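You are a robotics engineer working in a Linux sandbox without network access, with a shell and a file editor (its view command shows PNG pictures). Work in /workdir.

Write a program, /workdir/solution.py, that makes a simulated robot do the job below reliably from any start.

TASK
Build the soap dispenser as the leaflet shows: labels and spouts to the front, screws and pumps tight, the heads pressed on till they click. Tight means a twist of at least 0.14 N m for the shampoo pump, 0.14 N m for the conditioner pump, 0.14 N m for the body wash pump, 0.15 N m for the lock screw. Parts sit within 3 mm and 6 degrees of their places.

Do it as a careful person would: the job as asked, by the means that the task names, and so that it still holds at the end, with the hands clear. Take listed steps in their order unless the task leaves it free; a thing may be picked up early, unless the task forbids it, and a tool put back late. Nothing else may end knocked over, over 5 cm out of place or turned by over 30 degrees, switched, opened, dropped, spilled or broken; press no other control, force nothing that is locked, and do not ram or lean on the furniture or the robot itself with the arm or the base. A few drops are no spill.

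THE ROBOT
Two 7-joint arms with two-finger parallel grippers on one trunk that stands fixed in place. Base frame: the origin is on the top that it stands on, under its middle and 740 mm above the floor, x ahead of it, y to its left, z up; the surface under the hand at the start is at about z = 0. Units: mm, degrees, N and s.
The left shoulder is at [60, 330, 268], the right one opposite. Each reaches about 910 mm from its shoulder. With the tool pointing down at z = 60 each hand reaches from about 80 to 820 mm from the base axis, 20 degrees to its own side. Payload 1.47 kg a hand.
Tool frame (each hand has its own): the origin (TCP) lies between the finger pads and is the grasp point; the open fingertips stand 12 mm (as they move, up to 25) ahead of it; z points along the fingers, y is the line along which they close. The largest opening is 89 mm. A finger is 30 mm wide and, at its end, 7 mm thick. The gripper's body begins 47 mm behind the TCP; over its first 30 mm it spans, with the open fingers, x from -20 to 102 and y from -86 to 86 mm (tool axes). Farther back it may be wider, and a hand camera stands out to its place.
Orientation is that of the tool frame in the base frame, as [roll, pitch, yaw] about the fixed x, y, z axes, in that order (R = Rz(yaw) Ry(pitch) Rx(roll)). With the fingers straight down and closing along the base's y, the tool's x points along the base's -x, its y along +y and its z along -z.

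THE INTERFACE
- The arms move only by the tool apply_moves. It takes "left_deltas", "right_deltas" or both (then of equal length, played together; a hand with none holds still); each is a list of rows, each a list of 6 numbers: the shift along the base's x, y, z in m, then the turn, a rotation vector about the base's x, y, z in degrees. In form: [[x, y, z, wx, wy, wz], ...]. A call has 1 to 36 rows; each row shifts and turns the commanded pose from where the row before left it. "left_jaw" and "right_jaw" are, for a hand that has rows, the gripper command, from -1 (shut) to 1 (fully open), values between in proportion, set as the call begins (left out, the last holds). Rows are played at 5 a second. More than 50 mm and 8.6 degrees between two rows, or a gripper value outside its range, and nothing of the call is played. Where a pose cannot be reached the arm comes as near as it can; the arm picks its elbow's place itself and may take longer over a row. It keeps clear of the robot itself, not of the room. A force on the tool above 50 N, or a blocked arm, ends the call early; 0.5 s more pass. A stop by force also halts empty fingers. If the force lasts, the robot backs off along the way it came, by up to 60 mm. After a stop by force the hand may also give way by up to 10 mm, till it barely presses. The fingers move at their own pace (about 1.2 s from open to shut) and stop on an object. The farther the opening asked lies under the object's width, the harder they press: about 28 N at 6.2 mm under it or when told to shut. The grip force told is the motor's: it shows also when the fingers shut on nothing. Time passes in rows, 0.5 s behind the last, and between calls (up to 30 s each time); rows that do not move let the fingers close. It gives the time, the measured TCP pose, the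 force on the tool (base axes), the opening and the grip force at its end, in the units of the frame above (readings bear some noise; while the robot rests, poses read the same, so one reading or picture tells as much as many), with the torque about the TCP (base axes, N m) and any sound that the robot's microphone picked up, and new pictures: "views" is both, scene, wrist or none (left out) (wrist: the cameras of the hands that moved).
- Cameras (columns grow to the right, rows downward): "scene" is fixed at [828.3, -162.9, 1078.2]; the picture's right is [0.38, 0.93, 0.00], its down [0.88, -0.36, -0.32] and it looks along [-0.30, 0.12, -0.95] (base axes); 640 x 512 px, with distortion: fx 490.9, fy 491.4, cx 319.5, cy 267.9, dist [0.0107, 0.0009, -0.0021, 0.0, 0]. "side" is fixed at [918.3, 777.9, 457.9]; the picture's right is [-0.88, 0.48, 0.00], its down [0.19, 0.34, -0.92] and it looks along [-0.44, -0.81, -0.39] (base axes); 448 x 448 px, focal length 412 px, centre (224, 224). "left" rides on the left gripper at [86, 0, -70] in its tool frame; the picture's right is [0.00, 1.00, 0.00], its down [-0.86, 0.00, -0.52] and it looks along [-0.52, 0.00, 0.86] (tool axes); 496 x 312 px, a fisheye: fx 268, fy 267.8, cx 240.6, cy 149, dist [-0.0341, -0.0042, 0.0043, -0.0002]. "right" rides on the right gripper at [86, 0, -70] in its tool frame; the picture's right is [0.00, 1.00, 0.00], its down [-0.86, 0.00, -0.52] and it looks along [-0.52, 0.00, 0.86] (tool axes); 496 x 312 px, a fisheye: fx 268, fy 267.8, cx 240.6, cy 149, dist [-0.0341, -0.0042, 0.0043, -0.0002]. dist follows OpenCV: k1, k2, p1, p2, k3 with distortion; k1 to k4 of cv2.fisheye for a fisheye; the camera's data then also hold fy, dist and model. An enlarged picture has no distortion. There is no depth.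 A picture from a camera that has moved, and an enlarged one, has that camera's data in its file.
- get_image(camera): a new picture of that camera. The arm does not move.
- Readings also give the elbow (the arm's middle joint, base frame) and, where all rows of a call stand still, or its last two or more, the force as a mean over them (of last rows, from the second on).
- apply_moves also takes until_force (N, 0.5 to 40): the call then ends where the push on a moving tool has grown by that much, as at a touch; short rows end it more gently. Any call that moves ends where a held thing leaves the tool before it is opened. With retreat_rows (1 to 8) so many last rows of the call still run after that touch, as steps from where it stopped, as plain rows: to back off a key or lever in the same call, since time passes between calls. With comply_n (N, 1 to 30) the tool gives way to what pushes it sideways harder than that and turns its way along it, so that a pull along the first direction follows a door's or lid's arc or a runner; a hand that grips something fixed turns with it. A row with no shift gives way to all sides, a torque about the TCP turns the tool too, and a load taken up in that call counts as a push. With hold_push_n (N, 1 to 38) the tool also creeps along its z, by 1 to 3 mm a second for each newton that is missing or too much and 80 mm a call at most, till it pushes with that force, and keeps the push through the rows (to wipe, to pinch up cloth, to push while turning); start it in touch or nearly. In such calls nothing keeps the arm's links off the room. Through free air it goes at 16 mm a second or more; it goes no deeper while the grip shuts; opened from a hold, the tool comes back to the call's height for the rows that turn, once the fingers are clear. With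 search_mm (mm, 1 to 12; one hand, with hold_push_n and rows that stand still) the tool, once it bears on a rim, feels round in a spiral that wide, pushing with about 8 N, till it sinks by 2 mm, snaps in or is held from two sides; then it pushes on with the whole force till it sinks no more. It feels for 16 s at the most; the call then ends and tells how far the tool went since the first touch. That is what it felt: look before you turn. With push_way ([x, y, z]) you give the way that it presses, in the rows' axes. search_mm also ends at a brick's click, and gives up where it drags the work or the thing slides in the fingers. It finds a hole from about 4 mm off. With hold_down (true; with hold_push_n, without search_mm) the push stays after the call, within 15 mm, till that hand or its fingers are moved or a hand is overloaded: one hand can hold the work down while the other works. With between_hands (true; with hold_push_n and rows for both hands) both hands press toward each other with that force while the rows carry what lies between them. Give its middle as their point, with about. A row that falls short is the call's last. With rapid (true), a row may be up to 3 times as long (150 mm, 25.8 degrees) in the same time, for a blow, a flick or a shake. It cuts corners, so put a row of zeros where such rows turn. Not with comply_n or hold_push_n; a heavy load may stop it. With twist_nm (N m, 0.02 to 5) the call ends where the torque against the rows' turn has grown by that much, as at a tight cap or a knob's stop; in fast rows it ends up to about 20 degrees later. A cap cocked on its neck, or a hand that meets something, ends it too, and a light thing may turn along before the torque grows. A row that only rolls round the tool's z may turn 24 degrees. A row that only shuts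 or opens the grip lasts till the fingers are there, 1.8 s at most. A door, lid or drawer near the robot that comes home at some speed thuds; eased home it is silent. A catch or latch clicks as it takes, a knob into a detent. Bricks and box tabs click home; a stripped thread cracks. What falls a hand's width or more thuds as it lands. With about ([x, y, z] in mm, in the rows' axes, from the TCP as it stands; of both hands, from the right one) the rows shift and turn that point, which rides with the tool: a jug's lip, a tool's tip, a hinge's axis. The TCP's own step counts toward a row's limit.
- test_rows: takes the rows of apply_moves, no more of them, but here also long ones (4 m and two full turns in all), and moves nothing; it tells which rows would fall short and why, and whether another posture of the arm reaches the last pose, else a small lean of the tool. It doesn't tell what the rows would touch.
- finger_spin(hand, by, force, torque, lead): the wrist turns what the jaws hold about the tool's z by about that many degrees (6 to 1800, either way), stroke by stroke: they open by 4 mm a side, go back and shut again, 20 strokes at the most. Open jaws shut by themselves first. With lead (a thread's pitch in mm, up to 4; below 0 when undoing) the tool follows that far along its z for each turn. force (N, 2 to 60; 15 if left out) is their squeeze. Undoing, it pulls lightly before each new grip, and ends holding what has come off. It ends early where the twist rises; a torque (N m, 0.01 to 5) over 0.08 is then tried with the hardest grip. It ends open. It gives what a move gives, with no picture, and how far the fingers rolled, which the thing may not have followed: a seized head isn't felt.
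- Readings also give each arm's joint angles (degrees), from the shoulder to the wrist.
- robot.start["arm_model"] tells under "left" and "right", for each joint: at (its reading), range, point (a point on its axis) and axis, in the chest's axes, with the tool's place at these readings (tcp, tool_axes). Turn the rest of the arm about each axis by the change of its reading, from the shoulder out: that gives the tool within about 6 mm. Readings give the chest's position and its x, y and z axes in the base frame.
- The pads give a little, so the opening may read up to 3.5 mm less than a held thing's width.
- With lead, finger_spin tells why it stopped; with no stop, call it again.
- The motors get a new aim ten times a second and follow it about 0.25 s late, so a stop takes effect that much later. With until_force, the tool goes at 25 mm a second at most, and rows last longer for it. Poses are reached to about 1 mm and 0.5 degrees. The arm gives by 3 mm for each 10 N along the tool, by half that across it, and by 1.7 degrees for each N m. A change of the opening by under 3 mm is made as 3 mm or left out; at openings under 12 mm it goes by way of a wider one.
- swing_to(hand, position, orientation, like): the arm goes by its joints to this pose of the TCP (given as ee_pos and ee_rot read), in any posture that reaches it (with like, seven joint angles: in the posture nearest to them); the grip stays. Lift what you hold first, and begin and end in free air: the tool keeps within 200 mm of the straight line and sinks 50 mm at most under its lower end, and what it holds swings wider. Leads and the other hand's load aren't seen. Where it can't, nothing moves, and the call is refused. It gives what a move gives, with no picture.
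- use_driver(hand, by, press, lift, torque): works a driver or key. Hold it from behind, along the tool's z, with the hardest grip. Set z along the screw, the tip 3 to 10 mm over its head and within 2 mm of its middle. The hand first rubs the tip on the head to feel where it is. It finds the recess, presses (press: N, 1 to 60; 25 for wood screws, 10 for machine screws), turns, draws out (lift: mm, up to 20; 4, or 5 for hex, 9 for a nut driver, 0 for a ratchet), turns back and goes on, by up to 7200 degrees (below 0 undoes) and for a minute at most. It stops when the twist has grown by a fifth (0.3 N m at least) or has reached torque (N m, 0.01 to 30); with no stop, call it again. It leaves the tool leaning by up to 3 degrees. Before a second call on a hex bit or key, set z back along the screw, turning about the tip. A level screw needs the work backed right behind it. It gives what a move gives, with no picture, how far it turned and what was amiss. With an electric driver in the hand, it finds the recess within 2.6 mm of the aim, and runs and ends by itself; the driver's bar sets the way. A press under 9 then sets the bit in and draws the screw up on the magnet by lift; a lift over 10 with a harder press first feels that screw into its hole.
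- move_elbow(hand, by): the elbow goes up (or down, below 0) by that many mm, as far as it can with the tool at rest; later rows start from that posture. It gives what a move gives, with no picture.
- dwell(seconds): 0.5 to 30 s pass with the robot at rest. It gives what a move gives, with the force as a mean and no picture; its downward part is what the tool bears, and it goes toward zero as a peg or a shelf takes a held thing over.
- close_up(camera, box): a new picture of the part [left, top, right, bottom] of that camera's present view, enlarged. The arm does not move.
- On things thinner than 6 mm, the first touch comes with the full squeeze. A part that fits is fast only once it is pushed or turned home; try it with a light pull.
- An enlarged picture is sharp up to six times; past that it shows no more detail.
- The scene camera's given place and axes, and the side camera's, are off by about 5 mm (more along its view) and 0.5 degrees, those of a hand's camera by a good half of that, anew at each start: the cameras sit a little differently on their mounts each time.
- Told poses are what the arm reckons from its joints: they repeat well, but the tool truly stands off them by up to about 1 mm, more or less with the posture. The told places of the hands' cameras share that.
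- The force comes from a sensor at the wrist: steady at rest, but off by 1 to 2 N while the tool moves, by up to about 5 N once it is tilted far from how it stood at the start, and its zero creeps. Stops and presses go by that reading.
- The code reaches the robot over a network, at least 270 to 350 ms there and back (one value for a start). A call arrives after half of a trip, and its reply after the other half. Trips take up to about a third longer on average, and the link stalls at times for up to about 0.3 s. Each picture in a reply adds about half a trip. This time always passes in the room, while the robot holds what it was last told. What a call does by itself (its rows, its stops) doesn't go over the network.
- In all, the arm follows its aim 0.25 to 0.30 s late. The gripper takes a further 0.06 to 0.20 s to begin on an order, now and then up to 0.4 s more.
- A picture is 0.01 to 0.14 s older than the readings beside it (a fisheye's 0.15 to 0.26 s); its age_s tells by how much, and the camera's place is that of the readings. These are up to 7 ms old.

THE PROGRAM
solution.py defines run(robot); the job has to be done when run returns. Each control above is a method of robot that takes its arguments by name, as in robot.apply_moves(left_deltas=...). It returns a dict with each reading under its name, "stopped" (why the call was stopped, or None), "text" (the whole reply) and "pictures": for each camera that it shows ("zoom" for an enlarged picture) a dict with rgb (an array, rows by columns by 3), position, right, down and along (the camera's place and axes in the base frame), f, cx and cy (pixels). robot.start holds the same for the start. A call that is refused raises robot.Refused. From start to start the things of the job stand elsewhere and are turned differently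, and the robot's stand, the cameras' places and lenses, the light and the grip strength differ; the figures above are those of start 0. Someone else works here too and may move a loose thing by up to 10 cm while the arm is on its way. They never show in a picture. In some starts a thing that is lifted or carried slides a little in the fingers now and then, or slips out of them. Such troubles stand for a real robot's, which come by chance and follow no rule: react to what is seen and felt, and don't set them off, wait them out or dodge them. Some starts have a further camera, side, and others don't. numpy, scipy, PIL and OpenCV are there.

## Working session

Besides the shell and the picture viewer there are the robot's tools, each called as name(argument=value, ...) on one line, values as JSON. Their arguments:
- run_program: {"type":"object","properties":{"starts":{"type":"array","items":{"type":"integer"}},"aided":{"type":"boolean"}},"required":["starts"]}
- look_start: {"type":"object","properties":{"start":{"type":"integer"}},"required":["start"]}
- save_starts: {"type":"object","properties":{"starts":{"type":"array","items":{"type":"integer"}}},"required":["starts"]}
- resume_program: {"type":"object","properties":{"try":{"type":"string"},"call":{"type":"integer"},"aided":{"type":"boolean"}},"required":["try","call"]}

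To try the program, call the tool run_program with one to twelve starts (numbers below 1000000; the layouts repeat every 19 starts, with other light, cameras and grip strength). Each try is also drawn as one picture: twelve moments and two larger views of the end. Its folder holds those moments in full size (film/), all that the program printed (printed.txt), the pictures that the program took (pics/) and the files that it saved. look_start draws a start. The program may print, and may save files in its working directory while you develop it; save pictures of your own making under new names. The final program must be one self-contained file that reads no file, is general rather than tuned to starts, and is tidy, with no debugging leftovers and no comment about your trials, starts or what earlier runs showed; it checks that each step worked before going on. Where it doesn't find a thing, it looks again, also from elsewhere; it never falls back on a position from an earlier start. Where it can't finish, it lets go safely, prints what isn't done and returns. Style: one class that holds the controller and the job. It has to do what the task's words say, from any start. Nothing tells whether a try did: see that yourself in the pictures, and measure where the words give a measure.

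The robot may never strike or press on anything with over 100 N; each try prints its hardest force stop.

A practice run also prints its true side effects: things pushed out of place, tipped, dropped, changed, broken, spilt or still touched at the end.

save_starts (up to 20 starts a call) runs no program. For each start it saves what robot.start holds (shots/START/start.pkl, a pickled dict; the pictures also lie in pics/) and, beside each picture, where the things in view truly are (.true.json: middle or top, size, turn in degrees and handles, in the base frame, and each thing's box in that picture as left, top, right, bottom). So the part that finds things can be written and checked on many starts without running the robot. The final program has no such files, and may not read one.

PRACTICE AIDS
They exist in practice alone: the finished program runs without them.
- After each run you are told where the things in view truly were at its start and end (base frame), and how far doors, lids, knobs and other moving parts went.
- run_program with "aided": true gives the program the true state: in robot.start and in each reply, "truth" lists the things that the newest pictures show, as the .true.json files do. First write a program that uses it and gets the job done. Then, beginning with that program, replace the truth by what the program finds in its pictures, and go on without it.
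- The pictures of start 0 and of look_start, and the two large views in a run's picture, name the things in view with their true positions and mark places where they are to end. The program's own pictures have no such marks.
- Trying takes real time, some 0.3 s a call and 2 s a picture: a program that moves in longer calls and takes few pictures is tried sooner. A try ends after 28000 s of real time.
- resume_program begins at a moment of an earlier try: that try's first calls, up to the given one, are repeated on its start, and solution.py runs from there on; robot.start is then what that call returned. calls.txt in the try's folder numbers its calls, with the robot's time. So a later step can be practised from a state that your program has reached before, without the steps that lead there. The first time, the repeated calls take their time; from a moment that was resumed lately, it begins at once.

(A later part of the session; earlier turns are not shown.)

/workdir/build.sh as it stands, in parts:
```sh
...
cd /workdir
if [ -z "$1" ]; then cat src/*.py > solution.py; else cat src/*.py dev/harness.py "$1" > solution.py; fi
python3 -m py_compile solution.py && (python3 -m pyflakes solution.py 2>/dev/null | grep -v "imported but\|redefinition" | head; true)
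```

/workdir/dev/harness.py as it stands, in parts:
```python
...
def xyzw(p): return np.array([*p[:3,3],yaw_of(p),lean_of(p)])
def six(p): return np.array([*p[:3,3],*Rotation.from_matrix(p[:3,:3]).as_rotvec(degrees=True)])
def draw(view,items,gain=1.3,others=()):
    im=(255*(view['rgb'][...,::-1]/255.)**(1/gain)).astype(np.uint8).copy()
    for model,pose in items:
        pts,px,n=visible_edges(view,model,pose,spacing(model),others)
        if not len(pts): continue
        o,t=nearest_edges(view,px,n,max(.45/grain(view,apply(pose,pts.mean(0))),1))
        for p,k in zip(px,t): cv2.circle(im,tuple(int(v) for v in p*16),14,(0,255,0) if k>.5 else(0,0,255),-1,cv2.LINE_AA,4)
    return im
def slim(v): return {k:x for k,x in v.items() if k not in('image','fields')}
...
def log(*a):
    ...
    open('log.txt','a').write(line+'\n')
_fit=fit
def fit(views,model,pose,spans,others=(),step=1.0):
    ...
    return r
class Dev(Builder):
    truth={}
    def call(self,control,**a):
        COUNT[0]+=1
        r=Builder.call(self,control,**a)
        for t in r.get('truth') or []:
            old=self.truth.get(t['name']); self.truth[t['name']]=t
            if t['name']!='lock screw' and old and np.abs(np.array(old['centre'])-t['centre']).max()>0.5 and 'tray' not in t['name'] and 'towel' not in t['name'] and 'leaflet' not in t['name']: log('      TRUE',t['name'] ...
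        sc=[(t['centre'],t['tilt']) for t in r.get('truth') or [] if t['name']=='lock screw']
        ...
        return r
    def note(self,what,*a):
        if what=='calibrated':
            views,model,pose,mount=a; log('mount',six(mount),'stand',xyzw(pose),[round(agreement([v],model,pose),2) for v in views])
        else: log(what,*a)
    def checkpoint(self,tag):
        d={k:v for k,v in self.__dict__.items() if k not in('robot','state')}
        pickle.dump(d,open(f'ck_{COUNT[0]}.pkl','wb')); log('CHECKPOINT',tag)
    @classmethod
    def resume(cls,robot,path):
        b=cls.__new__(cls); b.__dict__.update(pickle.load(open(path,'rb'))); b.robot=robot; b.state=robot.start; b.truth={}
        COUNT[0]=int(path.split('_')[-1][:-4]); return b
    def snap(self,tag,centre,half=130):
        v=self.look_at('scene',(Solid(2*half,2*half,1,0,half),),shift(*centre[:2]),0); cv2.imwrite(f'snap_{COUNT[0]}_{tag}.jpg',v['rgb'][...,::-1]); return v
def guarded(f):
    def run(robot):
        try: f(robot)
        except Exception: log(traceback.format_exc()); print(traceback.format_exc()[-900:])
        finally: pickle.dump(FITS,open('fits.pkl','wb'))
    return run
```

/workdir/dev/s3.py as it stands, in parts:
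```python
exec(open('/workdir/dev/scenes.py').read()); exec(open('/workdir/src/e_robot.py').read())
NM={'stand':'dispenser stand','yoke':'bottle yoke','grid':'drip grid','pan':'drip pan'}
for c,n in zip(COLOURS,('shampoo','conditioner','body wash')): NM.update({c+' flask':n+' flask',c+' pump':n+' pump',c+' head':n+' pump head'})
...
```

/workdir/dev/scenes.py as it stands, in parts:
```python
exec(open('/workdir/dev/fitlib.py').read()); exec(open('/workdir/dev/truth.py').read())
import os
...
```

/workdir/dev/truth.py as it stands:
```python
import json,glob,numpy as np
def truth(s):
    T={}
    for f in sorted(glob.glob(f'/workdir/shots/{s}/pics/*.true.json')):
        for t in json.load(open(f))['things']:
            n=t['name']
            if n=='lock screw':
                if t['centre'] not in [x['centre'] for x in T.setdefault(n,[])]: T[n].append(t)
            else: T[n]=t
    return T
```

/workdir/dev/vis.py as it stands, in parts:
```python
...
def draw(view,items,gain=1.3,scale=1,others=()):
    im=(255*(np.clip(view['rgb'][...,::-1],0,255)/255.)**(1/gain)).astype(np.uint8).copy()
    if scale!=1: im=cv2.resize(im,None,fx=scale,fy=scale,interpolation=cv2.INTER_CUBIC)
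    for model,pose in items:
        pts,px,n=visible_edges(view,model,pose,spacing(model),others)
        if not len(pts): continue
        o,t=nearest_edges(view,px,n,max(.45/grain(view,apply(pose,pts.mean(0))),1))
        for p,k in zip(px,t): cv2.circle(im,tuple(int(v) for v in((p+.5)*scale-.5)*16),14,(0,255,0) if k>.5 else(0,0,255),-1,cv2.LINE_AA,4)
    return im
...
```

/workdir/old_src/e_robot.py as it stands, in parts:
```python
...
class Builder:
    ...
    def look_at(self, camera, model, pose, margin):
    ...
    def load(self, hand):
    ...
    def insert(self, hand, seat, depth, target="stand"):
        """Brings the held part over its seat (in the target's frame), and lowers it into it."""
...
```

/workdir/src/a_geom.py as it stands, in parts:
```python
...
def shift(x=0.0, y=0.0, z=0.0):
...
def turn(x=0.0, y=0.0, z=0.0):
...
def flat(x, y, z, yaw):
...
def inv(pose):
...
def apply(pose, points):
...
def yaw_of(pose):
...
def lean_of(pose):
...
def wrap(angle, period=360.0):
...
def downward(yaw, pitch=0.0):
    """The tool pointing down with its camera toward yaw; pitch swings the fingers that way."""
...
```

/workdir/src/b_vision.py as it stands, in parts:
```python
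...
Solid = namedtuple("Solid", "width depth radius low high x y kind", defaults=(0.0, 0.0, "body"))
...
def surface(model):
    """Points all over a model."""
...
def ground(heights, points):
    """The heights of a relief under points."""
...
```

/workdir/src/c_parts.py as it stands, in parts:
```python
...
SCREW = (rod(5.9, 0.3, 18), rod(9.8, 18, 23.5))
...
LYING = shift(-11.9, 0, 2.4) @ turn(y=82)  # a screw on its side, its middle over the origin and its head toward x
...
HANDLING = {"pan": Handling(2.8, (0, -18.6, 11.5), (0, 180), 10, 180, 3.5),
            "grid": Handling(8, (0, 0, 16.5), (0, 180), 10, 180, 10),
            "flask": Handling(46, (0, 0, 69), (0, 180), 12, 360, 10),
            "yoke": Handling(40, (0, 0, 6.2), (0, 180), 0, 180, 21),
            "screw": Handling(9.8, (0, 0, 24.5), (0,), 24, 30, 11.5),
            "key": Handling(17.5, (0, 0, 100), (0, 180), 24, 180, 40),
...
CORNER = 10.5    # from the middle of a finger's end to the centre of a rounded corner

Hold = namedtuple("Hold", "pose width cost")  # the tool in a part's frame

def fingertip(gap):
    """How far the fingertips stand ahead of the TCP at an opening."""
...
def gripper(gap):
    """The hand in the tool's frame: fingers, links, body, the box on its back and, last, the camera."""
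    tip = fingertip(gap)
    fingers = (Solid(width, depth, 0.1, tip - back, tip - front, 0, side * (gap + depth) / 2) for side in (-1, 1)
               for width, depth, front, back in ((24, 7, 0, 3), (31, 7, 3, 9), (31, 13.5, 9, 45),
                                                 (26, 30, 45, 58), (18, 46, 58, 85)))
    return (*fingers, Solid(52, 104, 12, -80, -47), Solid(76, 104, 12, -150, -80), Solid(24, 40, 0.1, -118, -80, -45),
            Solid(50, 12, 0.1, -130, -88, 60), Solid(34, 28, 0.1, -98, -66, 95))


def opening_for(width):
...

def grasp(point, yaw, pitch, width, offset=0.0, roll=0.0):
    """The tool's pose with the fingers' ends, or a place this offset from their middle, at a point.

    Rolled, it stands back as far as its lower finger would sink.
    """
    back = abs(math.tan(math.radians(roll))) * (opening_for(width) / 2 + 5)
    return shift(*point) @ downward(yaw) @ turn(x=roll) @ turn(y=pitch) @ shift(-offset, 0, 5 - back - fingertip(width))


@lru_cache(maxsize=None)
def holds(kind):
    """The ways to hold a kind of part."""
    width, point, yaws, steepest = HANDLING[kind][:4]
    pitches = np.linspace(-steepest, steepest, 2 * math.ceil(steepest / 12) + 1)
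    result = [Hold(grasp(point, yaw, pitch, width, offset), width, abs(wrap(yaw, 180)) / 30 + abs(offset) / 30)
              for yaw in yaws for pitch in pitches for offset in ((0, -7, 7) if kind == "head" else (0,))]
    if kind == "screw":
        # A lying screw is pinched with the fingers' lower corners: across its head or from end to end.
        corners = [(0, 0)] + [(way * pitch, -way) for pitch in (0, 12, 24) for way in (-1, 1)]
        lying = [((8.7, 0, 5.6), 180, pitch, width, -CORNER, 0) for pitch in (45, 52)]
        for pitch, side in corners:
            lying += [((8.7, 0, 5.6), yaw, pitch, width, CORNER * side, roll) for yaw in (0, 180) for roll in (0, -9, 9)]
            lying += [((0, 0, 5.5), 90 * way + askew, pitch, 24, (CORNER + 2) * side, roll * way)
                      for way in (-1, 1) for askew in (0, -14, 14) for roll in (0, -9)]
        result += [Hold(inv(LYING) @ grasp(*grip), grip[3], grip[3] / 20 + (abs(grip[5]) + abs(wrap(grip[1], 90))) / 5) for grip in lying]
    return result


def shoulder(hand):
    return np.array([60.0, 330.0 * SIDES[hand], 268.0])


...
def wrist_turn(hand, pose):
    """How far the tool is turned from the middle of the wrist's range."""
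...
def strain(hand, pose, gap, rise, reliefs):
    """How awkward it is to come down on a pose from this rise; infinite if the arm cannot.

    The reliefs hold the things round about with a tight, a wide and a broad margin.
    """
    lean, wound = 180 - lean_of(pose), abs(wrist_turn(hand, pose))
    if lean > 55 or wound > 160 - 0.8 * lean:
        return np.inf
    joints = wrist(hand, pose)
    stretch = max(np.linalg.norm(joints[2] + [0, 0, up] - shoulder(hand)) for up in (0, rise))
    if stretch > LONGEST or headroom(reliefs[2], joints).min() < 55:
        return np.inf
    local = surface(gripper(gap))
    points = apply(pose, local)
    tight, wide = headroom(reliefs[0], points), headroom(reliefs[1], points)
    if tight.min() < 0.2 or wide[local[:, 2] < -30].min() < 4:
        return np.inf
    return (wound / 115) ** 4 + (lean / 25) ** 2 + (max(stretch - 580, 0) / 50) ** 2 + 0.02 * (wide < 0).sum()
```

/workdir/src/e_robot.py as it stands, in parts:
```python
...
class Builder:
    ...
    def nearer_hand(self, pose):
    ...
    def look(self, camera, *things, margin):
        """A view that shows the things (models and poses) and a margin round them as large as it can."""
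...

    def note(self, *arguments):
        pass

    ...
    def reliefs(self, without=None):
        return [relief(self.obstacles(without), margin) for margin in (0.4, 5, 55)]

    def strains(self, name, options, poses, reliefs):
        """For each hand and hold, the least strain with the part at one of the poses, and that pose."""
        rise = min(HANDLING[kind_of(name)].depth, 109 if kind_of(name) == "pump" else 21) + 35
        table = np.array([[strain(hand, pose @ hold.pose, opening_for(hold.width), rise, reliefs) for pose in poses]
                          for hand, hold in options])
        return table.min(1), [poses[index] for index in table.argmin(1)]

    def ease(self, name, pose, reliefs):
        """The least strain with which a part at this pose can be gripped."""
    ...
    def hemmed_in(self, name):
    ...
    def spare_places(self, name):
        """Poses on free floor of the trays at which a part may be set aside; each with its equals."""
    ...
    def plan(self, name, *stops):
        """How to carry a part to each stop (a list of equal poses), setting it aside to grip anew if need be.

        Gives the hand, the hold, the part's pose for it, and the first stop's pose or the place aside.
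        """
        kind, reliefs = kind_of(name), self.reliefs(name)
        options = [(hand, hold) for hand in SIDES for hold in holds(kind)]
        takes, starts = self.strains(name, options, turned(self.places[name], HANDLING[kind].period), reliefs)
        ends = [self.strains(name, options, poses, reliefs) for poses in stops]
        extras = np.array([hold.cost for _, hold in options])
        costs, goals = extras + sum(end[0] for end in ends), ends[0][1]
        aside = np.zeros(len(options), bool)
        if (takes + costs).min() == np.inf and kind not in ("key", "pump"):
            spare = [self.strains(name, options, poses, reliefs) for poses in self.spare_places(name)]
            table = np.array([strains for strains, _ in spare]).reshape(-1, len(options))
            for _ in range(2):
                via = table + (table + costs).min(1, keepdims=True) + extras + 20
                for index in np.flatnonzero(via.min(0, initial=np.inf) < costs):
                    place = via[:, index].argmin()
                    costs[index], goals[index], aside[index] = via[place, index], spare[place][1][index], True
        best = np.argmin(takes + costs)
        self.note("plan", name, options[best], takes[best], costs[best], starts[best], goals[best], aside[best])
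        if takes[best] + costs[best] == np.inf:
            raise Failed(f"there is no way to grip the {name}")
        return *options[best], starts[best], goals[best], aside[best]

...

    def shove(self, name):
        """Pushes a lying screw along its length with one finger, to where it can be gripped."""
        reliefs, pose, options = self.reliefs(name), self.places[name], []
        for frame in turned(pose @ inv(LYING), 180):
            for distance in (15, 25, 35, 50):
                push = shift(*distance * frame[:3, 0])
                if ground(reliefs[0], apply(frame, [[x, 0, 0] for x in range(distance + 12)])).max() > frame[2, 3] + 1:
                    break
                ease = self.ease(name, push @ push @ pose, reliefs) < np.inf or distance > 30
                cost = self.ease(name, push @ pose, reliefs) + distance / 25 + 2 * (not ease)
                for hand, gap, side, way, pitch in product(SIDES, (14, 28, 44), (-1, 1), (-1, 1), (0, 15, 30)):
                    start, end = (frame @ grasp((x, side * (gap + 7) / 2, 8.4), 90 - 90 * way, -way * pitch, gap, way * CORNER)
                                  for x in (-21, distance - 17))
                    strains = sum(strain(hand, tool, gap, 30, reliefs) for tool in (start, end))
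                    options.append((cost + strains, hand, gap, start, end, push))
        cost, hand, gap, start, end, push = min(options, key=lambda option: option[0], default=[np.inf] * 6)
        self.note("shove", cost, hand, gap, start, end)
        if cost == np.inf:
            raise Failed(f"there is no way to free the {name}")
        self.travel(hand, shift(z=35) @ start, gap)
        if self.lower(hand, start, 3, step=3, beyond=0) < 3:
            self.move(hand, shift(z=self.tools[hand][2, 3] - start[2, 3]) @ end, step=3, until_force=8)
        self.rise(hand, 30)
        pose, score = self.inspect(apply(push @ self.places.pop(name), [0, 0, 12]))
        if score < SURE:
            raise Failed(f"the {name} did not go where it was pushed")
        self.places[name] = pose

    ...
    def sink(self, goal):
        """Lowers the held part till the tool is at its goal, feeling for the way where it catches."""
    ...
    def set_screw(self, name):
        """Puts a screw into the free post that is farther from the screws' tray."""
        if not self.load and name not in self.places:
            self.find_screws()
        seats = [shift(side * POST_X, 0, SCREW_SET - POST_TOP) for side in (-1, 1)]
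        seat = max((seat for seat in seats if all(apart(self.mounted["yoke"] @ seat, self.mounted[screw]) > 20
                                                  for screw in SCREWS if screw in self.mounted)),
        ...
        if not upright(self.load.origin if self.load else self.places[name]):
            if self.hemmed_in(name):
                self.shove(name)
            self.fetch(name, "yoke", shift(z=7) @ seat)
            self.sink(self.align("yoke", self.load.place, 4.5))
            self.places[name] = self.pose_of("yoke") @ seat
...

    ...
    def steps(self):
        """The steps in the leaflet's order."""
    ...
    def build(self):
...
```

```bash
cd /workdir && python3 - <<'E'
s=open('src/c_parts.py').read()
s=s.replace('Hold = namedtuple("Hold", "pose width cost")  # the tool in a part\'s frame','Hold = namedtuple("Hold", "pose width opening cost")  # the tool in a part\'s frame')
old=s[s.index('def grasp('):s.index('def shoulder(')]
new='''def grasp(point, yaw, pitch, width, offset=0.0, roll=0.0):
    """The tool's pose with the fingers' ends, or a place this offset from their middle, at a point.

    Rolled, it stands back as far as its lower finger would sink.
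    """
    back = abs(math.tan(math.radians(roll))) * (width / 2 + 8)
    return shift(*point) @ downward(yaw) @ turn(x=roll) @ turn(y=pitch) @ shift(-offset, 0, 5 - back - fingertip(width))


@lru_cache(maxsize=None)
def holds(kind):
    """The ways to hold a kind of part."""
    width, point, yaws, steepest = HANDLING[kind][:4]
    pitches = np.linspace(-steepest, steepest, 2 * math.ceil(steepest / 12) + 1)
    result = [Hold(grasp(point, yaw, pitch, width, offset), width, opening_for(width), (abs(wrap(yaw, 180)) + abs(offset)) / 30)
              for yaw in yaws for pitch in pitches for offset in ((0, -7, 7) if kind == "head" else (0,))]
    if kind == "screw":
        # A lying screw is pinched with the fingers' lower corners: across its head or from end to end.
        head, middle = (8.7, 0, 5.7), (0, 0, 5.7)
        lying = [(head, 180, pitch, width, -CORNER, 0) for pitch in (45, 52)]
        for pitch, side in [(0, 0)] + [(way * pitch, -way) for pitch in (0, 12, 24) for way in (-1, 1)]:
            lying += [(head, yaw, pitch, width, CORNER * side, roll) for yaw in (0, 180) for roll in (0, -9, 9)]
            lying += [(middle, 90 * way + askew, pitch, 24, (CORNER + 2) * side, roll * way)
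                      for way in (-1, 1) for askew in (0, -14, 14) for roll in (0, -9)]
        result += [Hold(inv(LYING) @ grasp(*grip), grip[3], round(grip[3] + 5),
                        grip[3] / 20 + (abs(grip[5]) + abs(wrap(grip[1], 90))) / 5) for grip in lying]
    return result


'''
s=s.replace(old,new)
open('src/c_parts.py','w').write(s)
s=open('src/e_robot.py').read()
s=s.replace("opening_for(hold.width)","hold.opening")
old=s[s.index('    def shove(self'):s.index('        self.note("shove"')]
new='''    def shove(self, name):
        """Pushes a lying screw with one finger, sideways or back, to where it can be gripped."""
        reliefs, pose, hand = self.reliefs(name), self.places[name], self.nearer_hand(self.places["pump tray"])
        options = [(np.inf, None, None, None, None)]
        for spin, distance in product(range(0, 181, 15), (15, 30, 45)):
            frame = flat(*(pose @ inv(LYING))[:3, 3], yaw_of(self.places["pump tray"]) + spin)
            if ground(reliefs[0], apply(frame, [[x, 0, 0] for x in range(distance + 5)])).max() > frame[2, 3] + 1:
                continue
            rear = apply(inv(frame) @ pose, surface(SCREW))[:, 0].min() - 5
            ways = []
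            for gap, side, way, pitch, roll in product((14, 28), (-1, 1), (-1, 1), (0, 15, 30), (0, 15)):
                finger = turn(x=-roll * side) @ grasp((0, -side * (gap + 7) / 2, 0), 90 - 90 * way, -way * pitch, gap, way * CORNER)
                start, end = (frame @ shift(rear + x, 0, 8.4) @ finger for x in (-3, distance))
                ways.append((sum(strain(hand, tool, gap, 30, reliefs) for tool in (start, end)), gap, start, end))
            cost, *way = min(ways, key=lambda each: each[0])
            push = shift(*distance * frame[:3, 0])
            if cost < np.inf:
                options.append((cost + min(self.ease(name, push @ pose, reliefs), 20) - distance / 30, *way, push))
        cost, gap, start, end, push = min(options, key=lambda option: option[0])
'''
s=s.replace(old,new)
old=s[s.index('            spare = [self.strains'):s.index('            table = np.array([strains')]
new='''            useful = np.flatnonzero((takes + extras <= np.sort(takes + extras)[10]) & (takes < np.inf)
                                    | (costs < np.inf) | (extras < 0.5))
            options, starts, goals = ([each[index] for index in useful] for each in (options, starts, goals))
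            takes, extras, costs, aside = (each[useful] for each in (takes, extras, costs, aside))
            spare = [self.strains(name, options, poses, reliefs) for poses in self.spare_places(name)]
'''
s=s.replace(old,new).replace("np.sort(takes + extras)[10]","np.sort(takes + extras)[:10].max()")
open('src/e_robot.py','w').write(s)
E
export OMP_NUM_THREADS=1; (python3 dev/mock.py 2 3 14 18 > /tmp/m1.txt 2>&1 &  python3 dev/mc.py 1 > /tmp/m2.txt 2>&1; wait); cat /tmp/m1.txt /tmp/m2.txt | grep -v "is built" | cut -c1-150
```

```text
2 t1279 calls299 pics100 j7 138 far623 low (np.float64(-3.3), 'the second screw', 124) 18s
   fs:l12/0.6+0.2 SHOVEl15g28d44/3.0 ss:l0/0.3+28.6* ss:l52/5.4+1.9 ss:r0/0.0+0.0 ke:l0/0.3+0.0 op:l0/0.1+0.0 gp:l0/0.0+0.0 bp:l0/0.0+0.0 oh:l0/0.0+0.
3 t1242 calls293 pics100 j7 157 far583 low (np.float64(-4.0), 'the second screw', 121) 15s
   fs:l12/0.6+0.2 ss:l9/0.2+28.7* ss:l52/4.3+1.9 ss:l0/0.0+0.0 ke:l0/0.3+0.0 op:l0/0.1+0.0 gp:l0/0.0+0.0 bp:l0/0.0+0.0 oh:l0/0.0+0.3 gh:l0/0.0+0.3 bh:
14 t1282 calls300 pics100 j7 139 far620 low (np.float64(-3.3), 'the second screw', 125) 19s
   fs:l0/0.0+0.0 SHOVEl30g28d44/5.6 ss:l0/0.0+29.0* ss:r52/5.2+1.9 ss:l0/0.0+0.0 ke:l0/0.3+0.0 op:l0/0.0+0.0 gp:l0/0.0+0.0 bp:l0/0.0+0.0 oh:l0/0.0+0.2
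the second screw: there is no way to grip the second screw
the second screw: there is no way to free the second screw
the second screw: there is no way to free the second screw
the second screw: there is no way to free the second screw
Not done: the second screw, turning in the first screw, turning in the second screw, tightening the first screw, tightening the second screw, putting 
18 t340 calls119 pics49 j7 143 far638 low (np.float64(-0.5), 'the yoke', 89) 11s
   fs:l12/0.8+0.3 SHOVEl0g28d44/22.4 ss:l106/inf+1.4
shove 38 -80 -7 ['SHOVEl30g28d44/2.2'] 2s
NONE 46 -81 -38 [] 2s
NONE 53 -86 158 [] 2s
NONE 43 -82 73 [] 2s
NONE 42 -86 34 [] 2s
NONE 41 -83 -64 [] 2s
shove -51 -116 -83 ['SHOVEl0g28d44/0.0'] 2s
shove 4 -143 -158 ['SHOVEl0g28d14/19.9'] 1s
{'NONE': 5, 'grip': 32, 'shove': 3}
```

```bash
cd /workdir && python3 - <<'E'
s=open('src/c_parts.py').read()
s=s.replace("(CORNER + 2) * side","(CORNER + 3) * side").replace("wide[local[:, 2] < -30].min() < 4","wide[local[:, 2] < -30].min() < 2.5")
s=s.replace("Solid(76, 104, 12, -150, -80), Solid(24, 40, 0.1, -118, -80, -45),\n            Solid(50","Solid(64, 104, 16, -115, -80), Solid(76, 104, 20, -150, -115),\n            Solid(24, 40, 0.1, -118, -80, -45), Solid(50")
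open('src/c_parts.py','w').write(s)
s=open('src/e_robot.py').read()
s=s.replace("for margin in (0.4, 5, 55)","for margin in (0.4, 3.5, 55)")
s=s.replace('''            if self.hemmed_in(name):
                self.shove(name)
''','''            for _ in range(3):
                if self.hemmed_in(name):
                    self.shove(name)
''')
open('src/e_robot.py','w').write(s)
s=open('dev/harness.py').read()
s=s.replace("im=(255*(view['rgb'][...,::-1]/255.)","im=(255*(np.clip(view['rgb'][...,::-1],0,255)/255.)")
old=s[s.index('_fit=fit'):s.index('class Dev')]
new='''_fit=fit; PEND=[]; SAVE=[True]
def fit(views,model,pose,spans,others=(),step=1.0,pivot=None):
    r=_fit(views,model,pose,spans,others,step,pivot)
    PEND.append((views,model,pose,spans,others,step,pivot,r)); return r
def flush(tag,pose=None):
    if not PEND: return
    views,model,start,spans,others,step,pivot,r=max(PEND,key=lambda p:p[7][1]) if pose is None else min(PEND,key=lambda p:np.abs(p[7][0]-pose).sum()); PEND.clear()
    k=len(FITS); FITS.append(dict(tag=tag,views=[slim(v) for v in views],model=[tuple(s) for s in model],start=start,spans=spans,others=[([tuple(s) for s in m],p) for m,p in others],step=step,pivot=pivot,pose=r[0],score=r[1],call=COUNT[0]))
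    for v in FITS[-1]['views']: v['screens']=[([tuple(s) for s in m],p) for m,p in v['screens']]
    log(f'  fit{k}',tag,xyzw(r[0]),'d',six(inv(start)@r[0]),f'score {r[1]:.2f}')
    im=draw(views[-1],[(model,r[0])],others=others); cv2.putText(im,f'{k} c{COUNT[0]} {tag} {r[1]:.2f}',(3,14),0,.5,(0,255,255),1); cv2.imwrite(f'fit{k:03}.jpg',im)
'''
s=s.replace(old,new)
old=s[s.index('    def note(self'):s.index('    def checkpoint')]
new='''    def note(self,what,*a):
        if what=='calibrated': log('mount',a[0],six(a[1]),'stand',xyzw(a[2]),np.round(a[3],2)); PEND.clear()
        elif what=='find':
            f=sorted(a[1],key=lambda x:-x[1]); log('find',a[0],xyzw(f[0][0]),np.array([x[1] for x in f[:4]])); PEND.clear()
        elif what=='inspect':
            f=sorted(a[0],key=lambda x:-x[1]*x[2]); log('inspect',[(xyzw(p).round(1).tolist(),round(x,2),round(y,2)) for p,x,y in f[:3]]); flush('inspect',f[0][0])
        elif what=='plan':
            name,(hand,hold),take,cost,start,goal,aside=a; t=start@hold.pose
            log('PLAN',name,hand,f'w{hold.width} take {take:.1f} lean {180-lean_of(t):.0f} wound {wrist_turn(hand,t):.0f} cost {cost:.1f}','ASIDE '+str(xyzw(goal)) if aside else '')
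        elif what=='shove': log('SHOVE',a[:3],[xyzw(p) for p in a[3:] if p is not None])
        else: log(what,*[six(x) if getattr(x,'shape',0)==(4,4) else x for x in a])
        if what=='FAILED':
            try: self.snap('failed',self.places['stand'][:3,3] if 'stand' in self.places else (500,0),250)
            except Exception as e: log('snap',e)
    def measure(self,views,name,spans):
        PEND.clear(); r=Builder.measure(self,views,name,spans); flush(name); return r
    def check_load(self,view,widely):
        PEND.clear(); Builder.check_load(self,view,widely); flush('held '+self.load.name,self.tools[self.load.hand]@self.load.grip)
    def face_front(self,name):
        Builder.face_front(self,name); flush('label'); log('front',xyzw(self.places[name]))
    def attempt(self,step):
        self.checkpoint(step.what); return Builder.attempt(self,step)
    def only(self,*words):
        all_=list(Builder.steps(self)); self.steps=lambda:[s for s in all_ if any(w in s.what for w in words)]; self.build(); del self.steps
    def layout(self):
        X={0:496,1:492,2:488,3:449,4:460,5:478,6:537,7:503,8:484,9:561,10:557,11:539,12:528,13:551,14:423,15:525,16:536,17:537,18:558}
        t=[t for t in self.robot.start['truth'] if t['name']=='dispenser stand'][0]['centre']
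        return min(X,key=lambda k:np.linalg.norm(np.array(STANDS[k])-t[:2]))
'''
s=s.replace(old,new)
s=s.replace("if k not in('robot','state')}","if k not in('robot','state','steps')}")
s=s.replace("v=self.look_at('scene',(Solid(2*half,2*half,1,0,half),),shift(*centre[:2]),0); cv2.imwrite(f'snap_{COUNT[0]}_{tag}.jpg',v['rgb'][...,::-1]); return v","v=self.look('scene',((Solid(2*half,2*half,1,0,half),),shift(*centre[:2])),margin=0); cv2.imwrite(f'snap_{COUNT[0]}_{tag}.jpg',np.clip(v['rgb'][...,::-1],0,255).astype(np.uint8)); return v")
import json,sys
sys.path.insert(0,'dev'); exec(open('dev/truth.py').read())
s+="STANDS="+str({k:truth(k)['dispenser stand']['centre'][:2] for k in range(19)})+"\n"
s=s.replace("        X={0:496,1:492,2:488,3:449,4:460,5:478,6:537,7:503,8:484,9:561,10:557,11:539,12:528,13:551,14:423,15:525,16:536,17:537,18:558}\n","").replace("min(X,key","min(STANDS,key")
open('dev/harness.py','w').write(s)
E
cat > dev/t4.py <<'E'
ATTEMPTS=2
@guarded
def run(robot):
    b=Dev(robot); L=b.layout(); log('LAYOUT',L)
    if L in (2,3,8,14,15,18,10,0): b.only('finding','grid'*(L in(8,14)) or 'finding','the pan'*0 or 'drip pan'*(L in(8,14)) or 'finding','yoke','screw','key')
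    elif L in (1,4): b.only('finding','orange flask','orange pump','orange head')
    else: b.only('finding','drip','blue flask','blue pump','blue head')
    b.snap('end',b.places['stand'][:3,3])
E
./build.sh dev/t4.py; export OMP_NUM_THREADS=1; (python3 dev/mock.py 2 3 14 18 > /tmp/m1.txt 2>&1 &  python3 dev/mc.py 1 > /tmp/m2.txt 2>&1; wait); cat /tmp/m1.txt /tmp/m2.txt | grep -v "is built" | cut -c1-150
```

```text
2 t1278 calls299 pics100 j7 138 far623 low (np.float64(-3.3), 'the second screw', 124) 19s
   fs:l12/0.6+0.2 SHOVEl15g28d44/1.5 ss:l0/0.0+28.6* ss:l52/5.4+1.9 ss:r0/0.0+0.0 ke:l0/0.3+0.0 op:l0/0.0+0.0 gp:l0/0.0+0.0 bp:l0/0.0+0.0 oh:l0/0.0+0.
3 t1241 calls293 pics100 j7 157 far583 low (np.float64(-4.0), 'the second screw', 121) 16s
   fs:l12/0.6+0.2 ss:l9/0.1+28.7* ss:l52/4.3+1.9 ss:l0/0.0+0.0 ke:l0/0.3+0.0 op:l0/0.0+0.0 gp:l0/0.0+0.0 bp:l0/0.0+0.0 oh:l0/0.0+0.3 gh:l0/0.0+0.3 bh:
   stretch 653 the second screw [ 360. -317.  166.]
   stretch 645 the second screw [ 360. -317.  118.]
14 t1264 calls298 pics100 j7 139 far653 low (np.float64(-3.3), 'the second screw', 125) 19s
   fs:l0/0.0+0.0 SHOVEl30g28d44/4.2 ss:l0/0.0+29.0* ss:l52/4.4+1.9 ss:l0/0.0+0.0 ke:l0/0.3+0.0 op:l0/0.0+0.0 gp:l0/0.0+0.0 bp:l0/0.0+0.0 oh:l0/0.0+0.2
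18 t1284 calls296 pics98 j7 143 far638 low (np.float64(-5.0), 'the second screw', 116) 13s
   fs:l12/0.8+0.3 SHOVEl21g28d44/2.4 SHOVEl21g28d29/0.7 ss:l45/4.2+3.1 ss:r0/0.0+0.0 ke:l12/0.5+1.0 op:r12/0.2+0.2 gp:l12/0.2+0.3 bp:r0/0.0+0.1 oh:l0/
NONE 46 -81 -38 [] 2s
NONE 53 -86 158 [] 2s
NONE 43 -82 73 [] 2s
NONE 42 -86 34 [] 2s
NONE 41 -83 -64 [] 2s
shove -51 -116 -83 ['SHOVEl0g28d44/-0.5'] 2s
{'shove': 1, 'grip': 34, 'NONE': 5}
```

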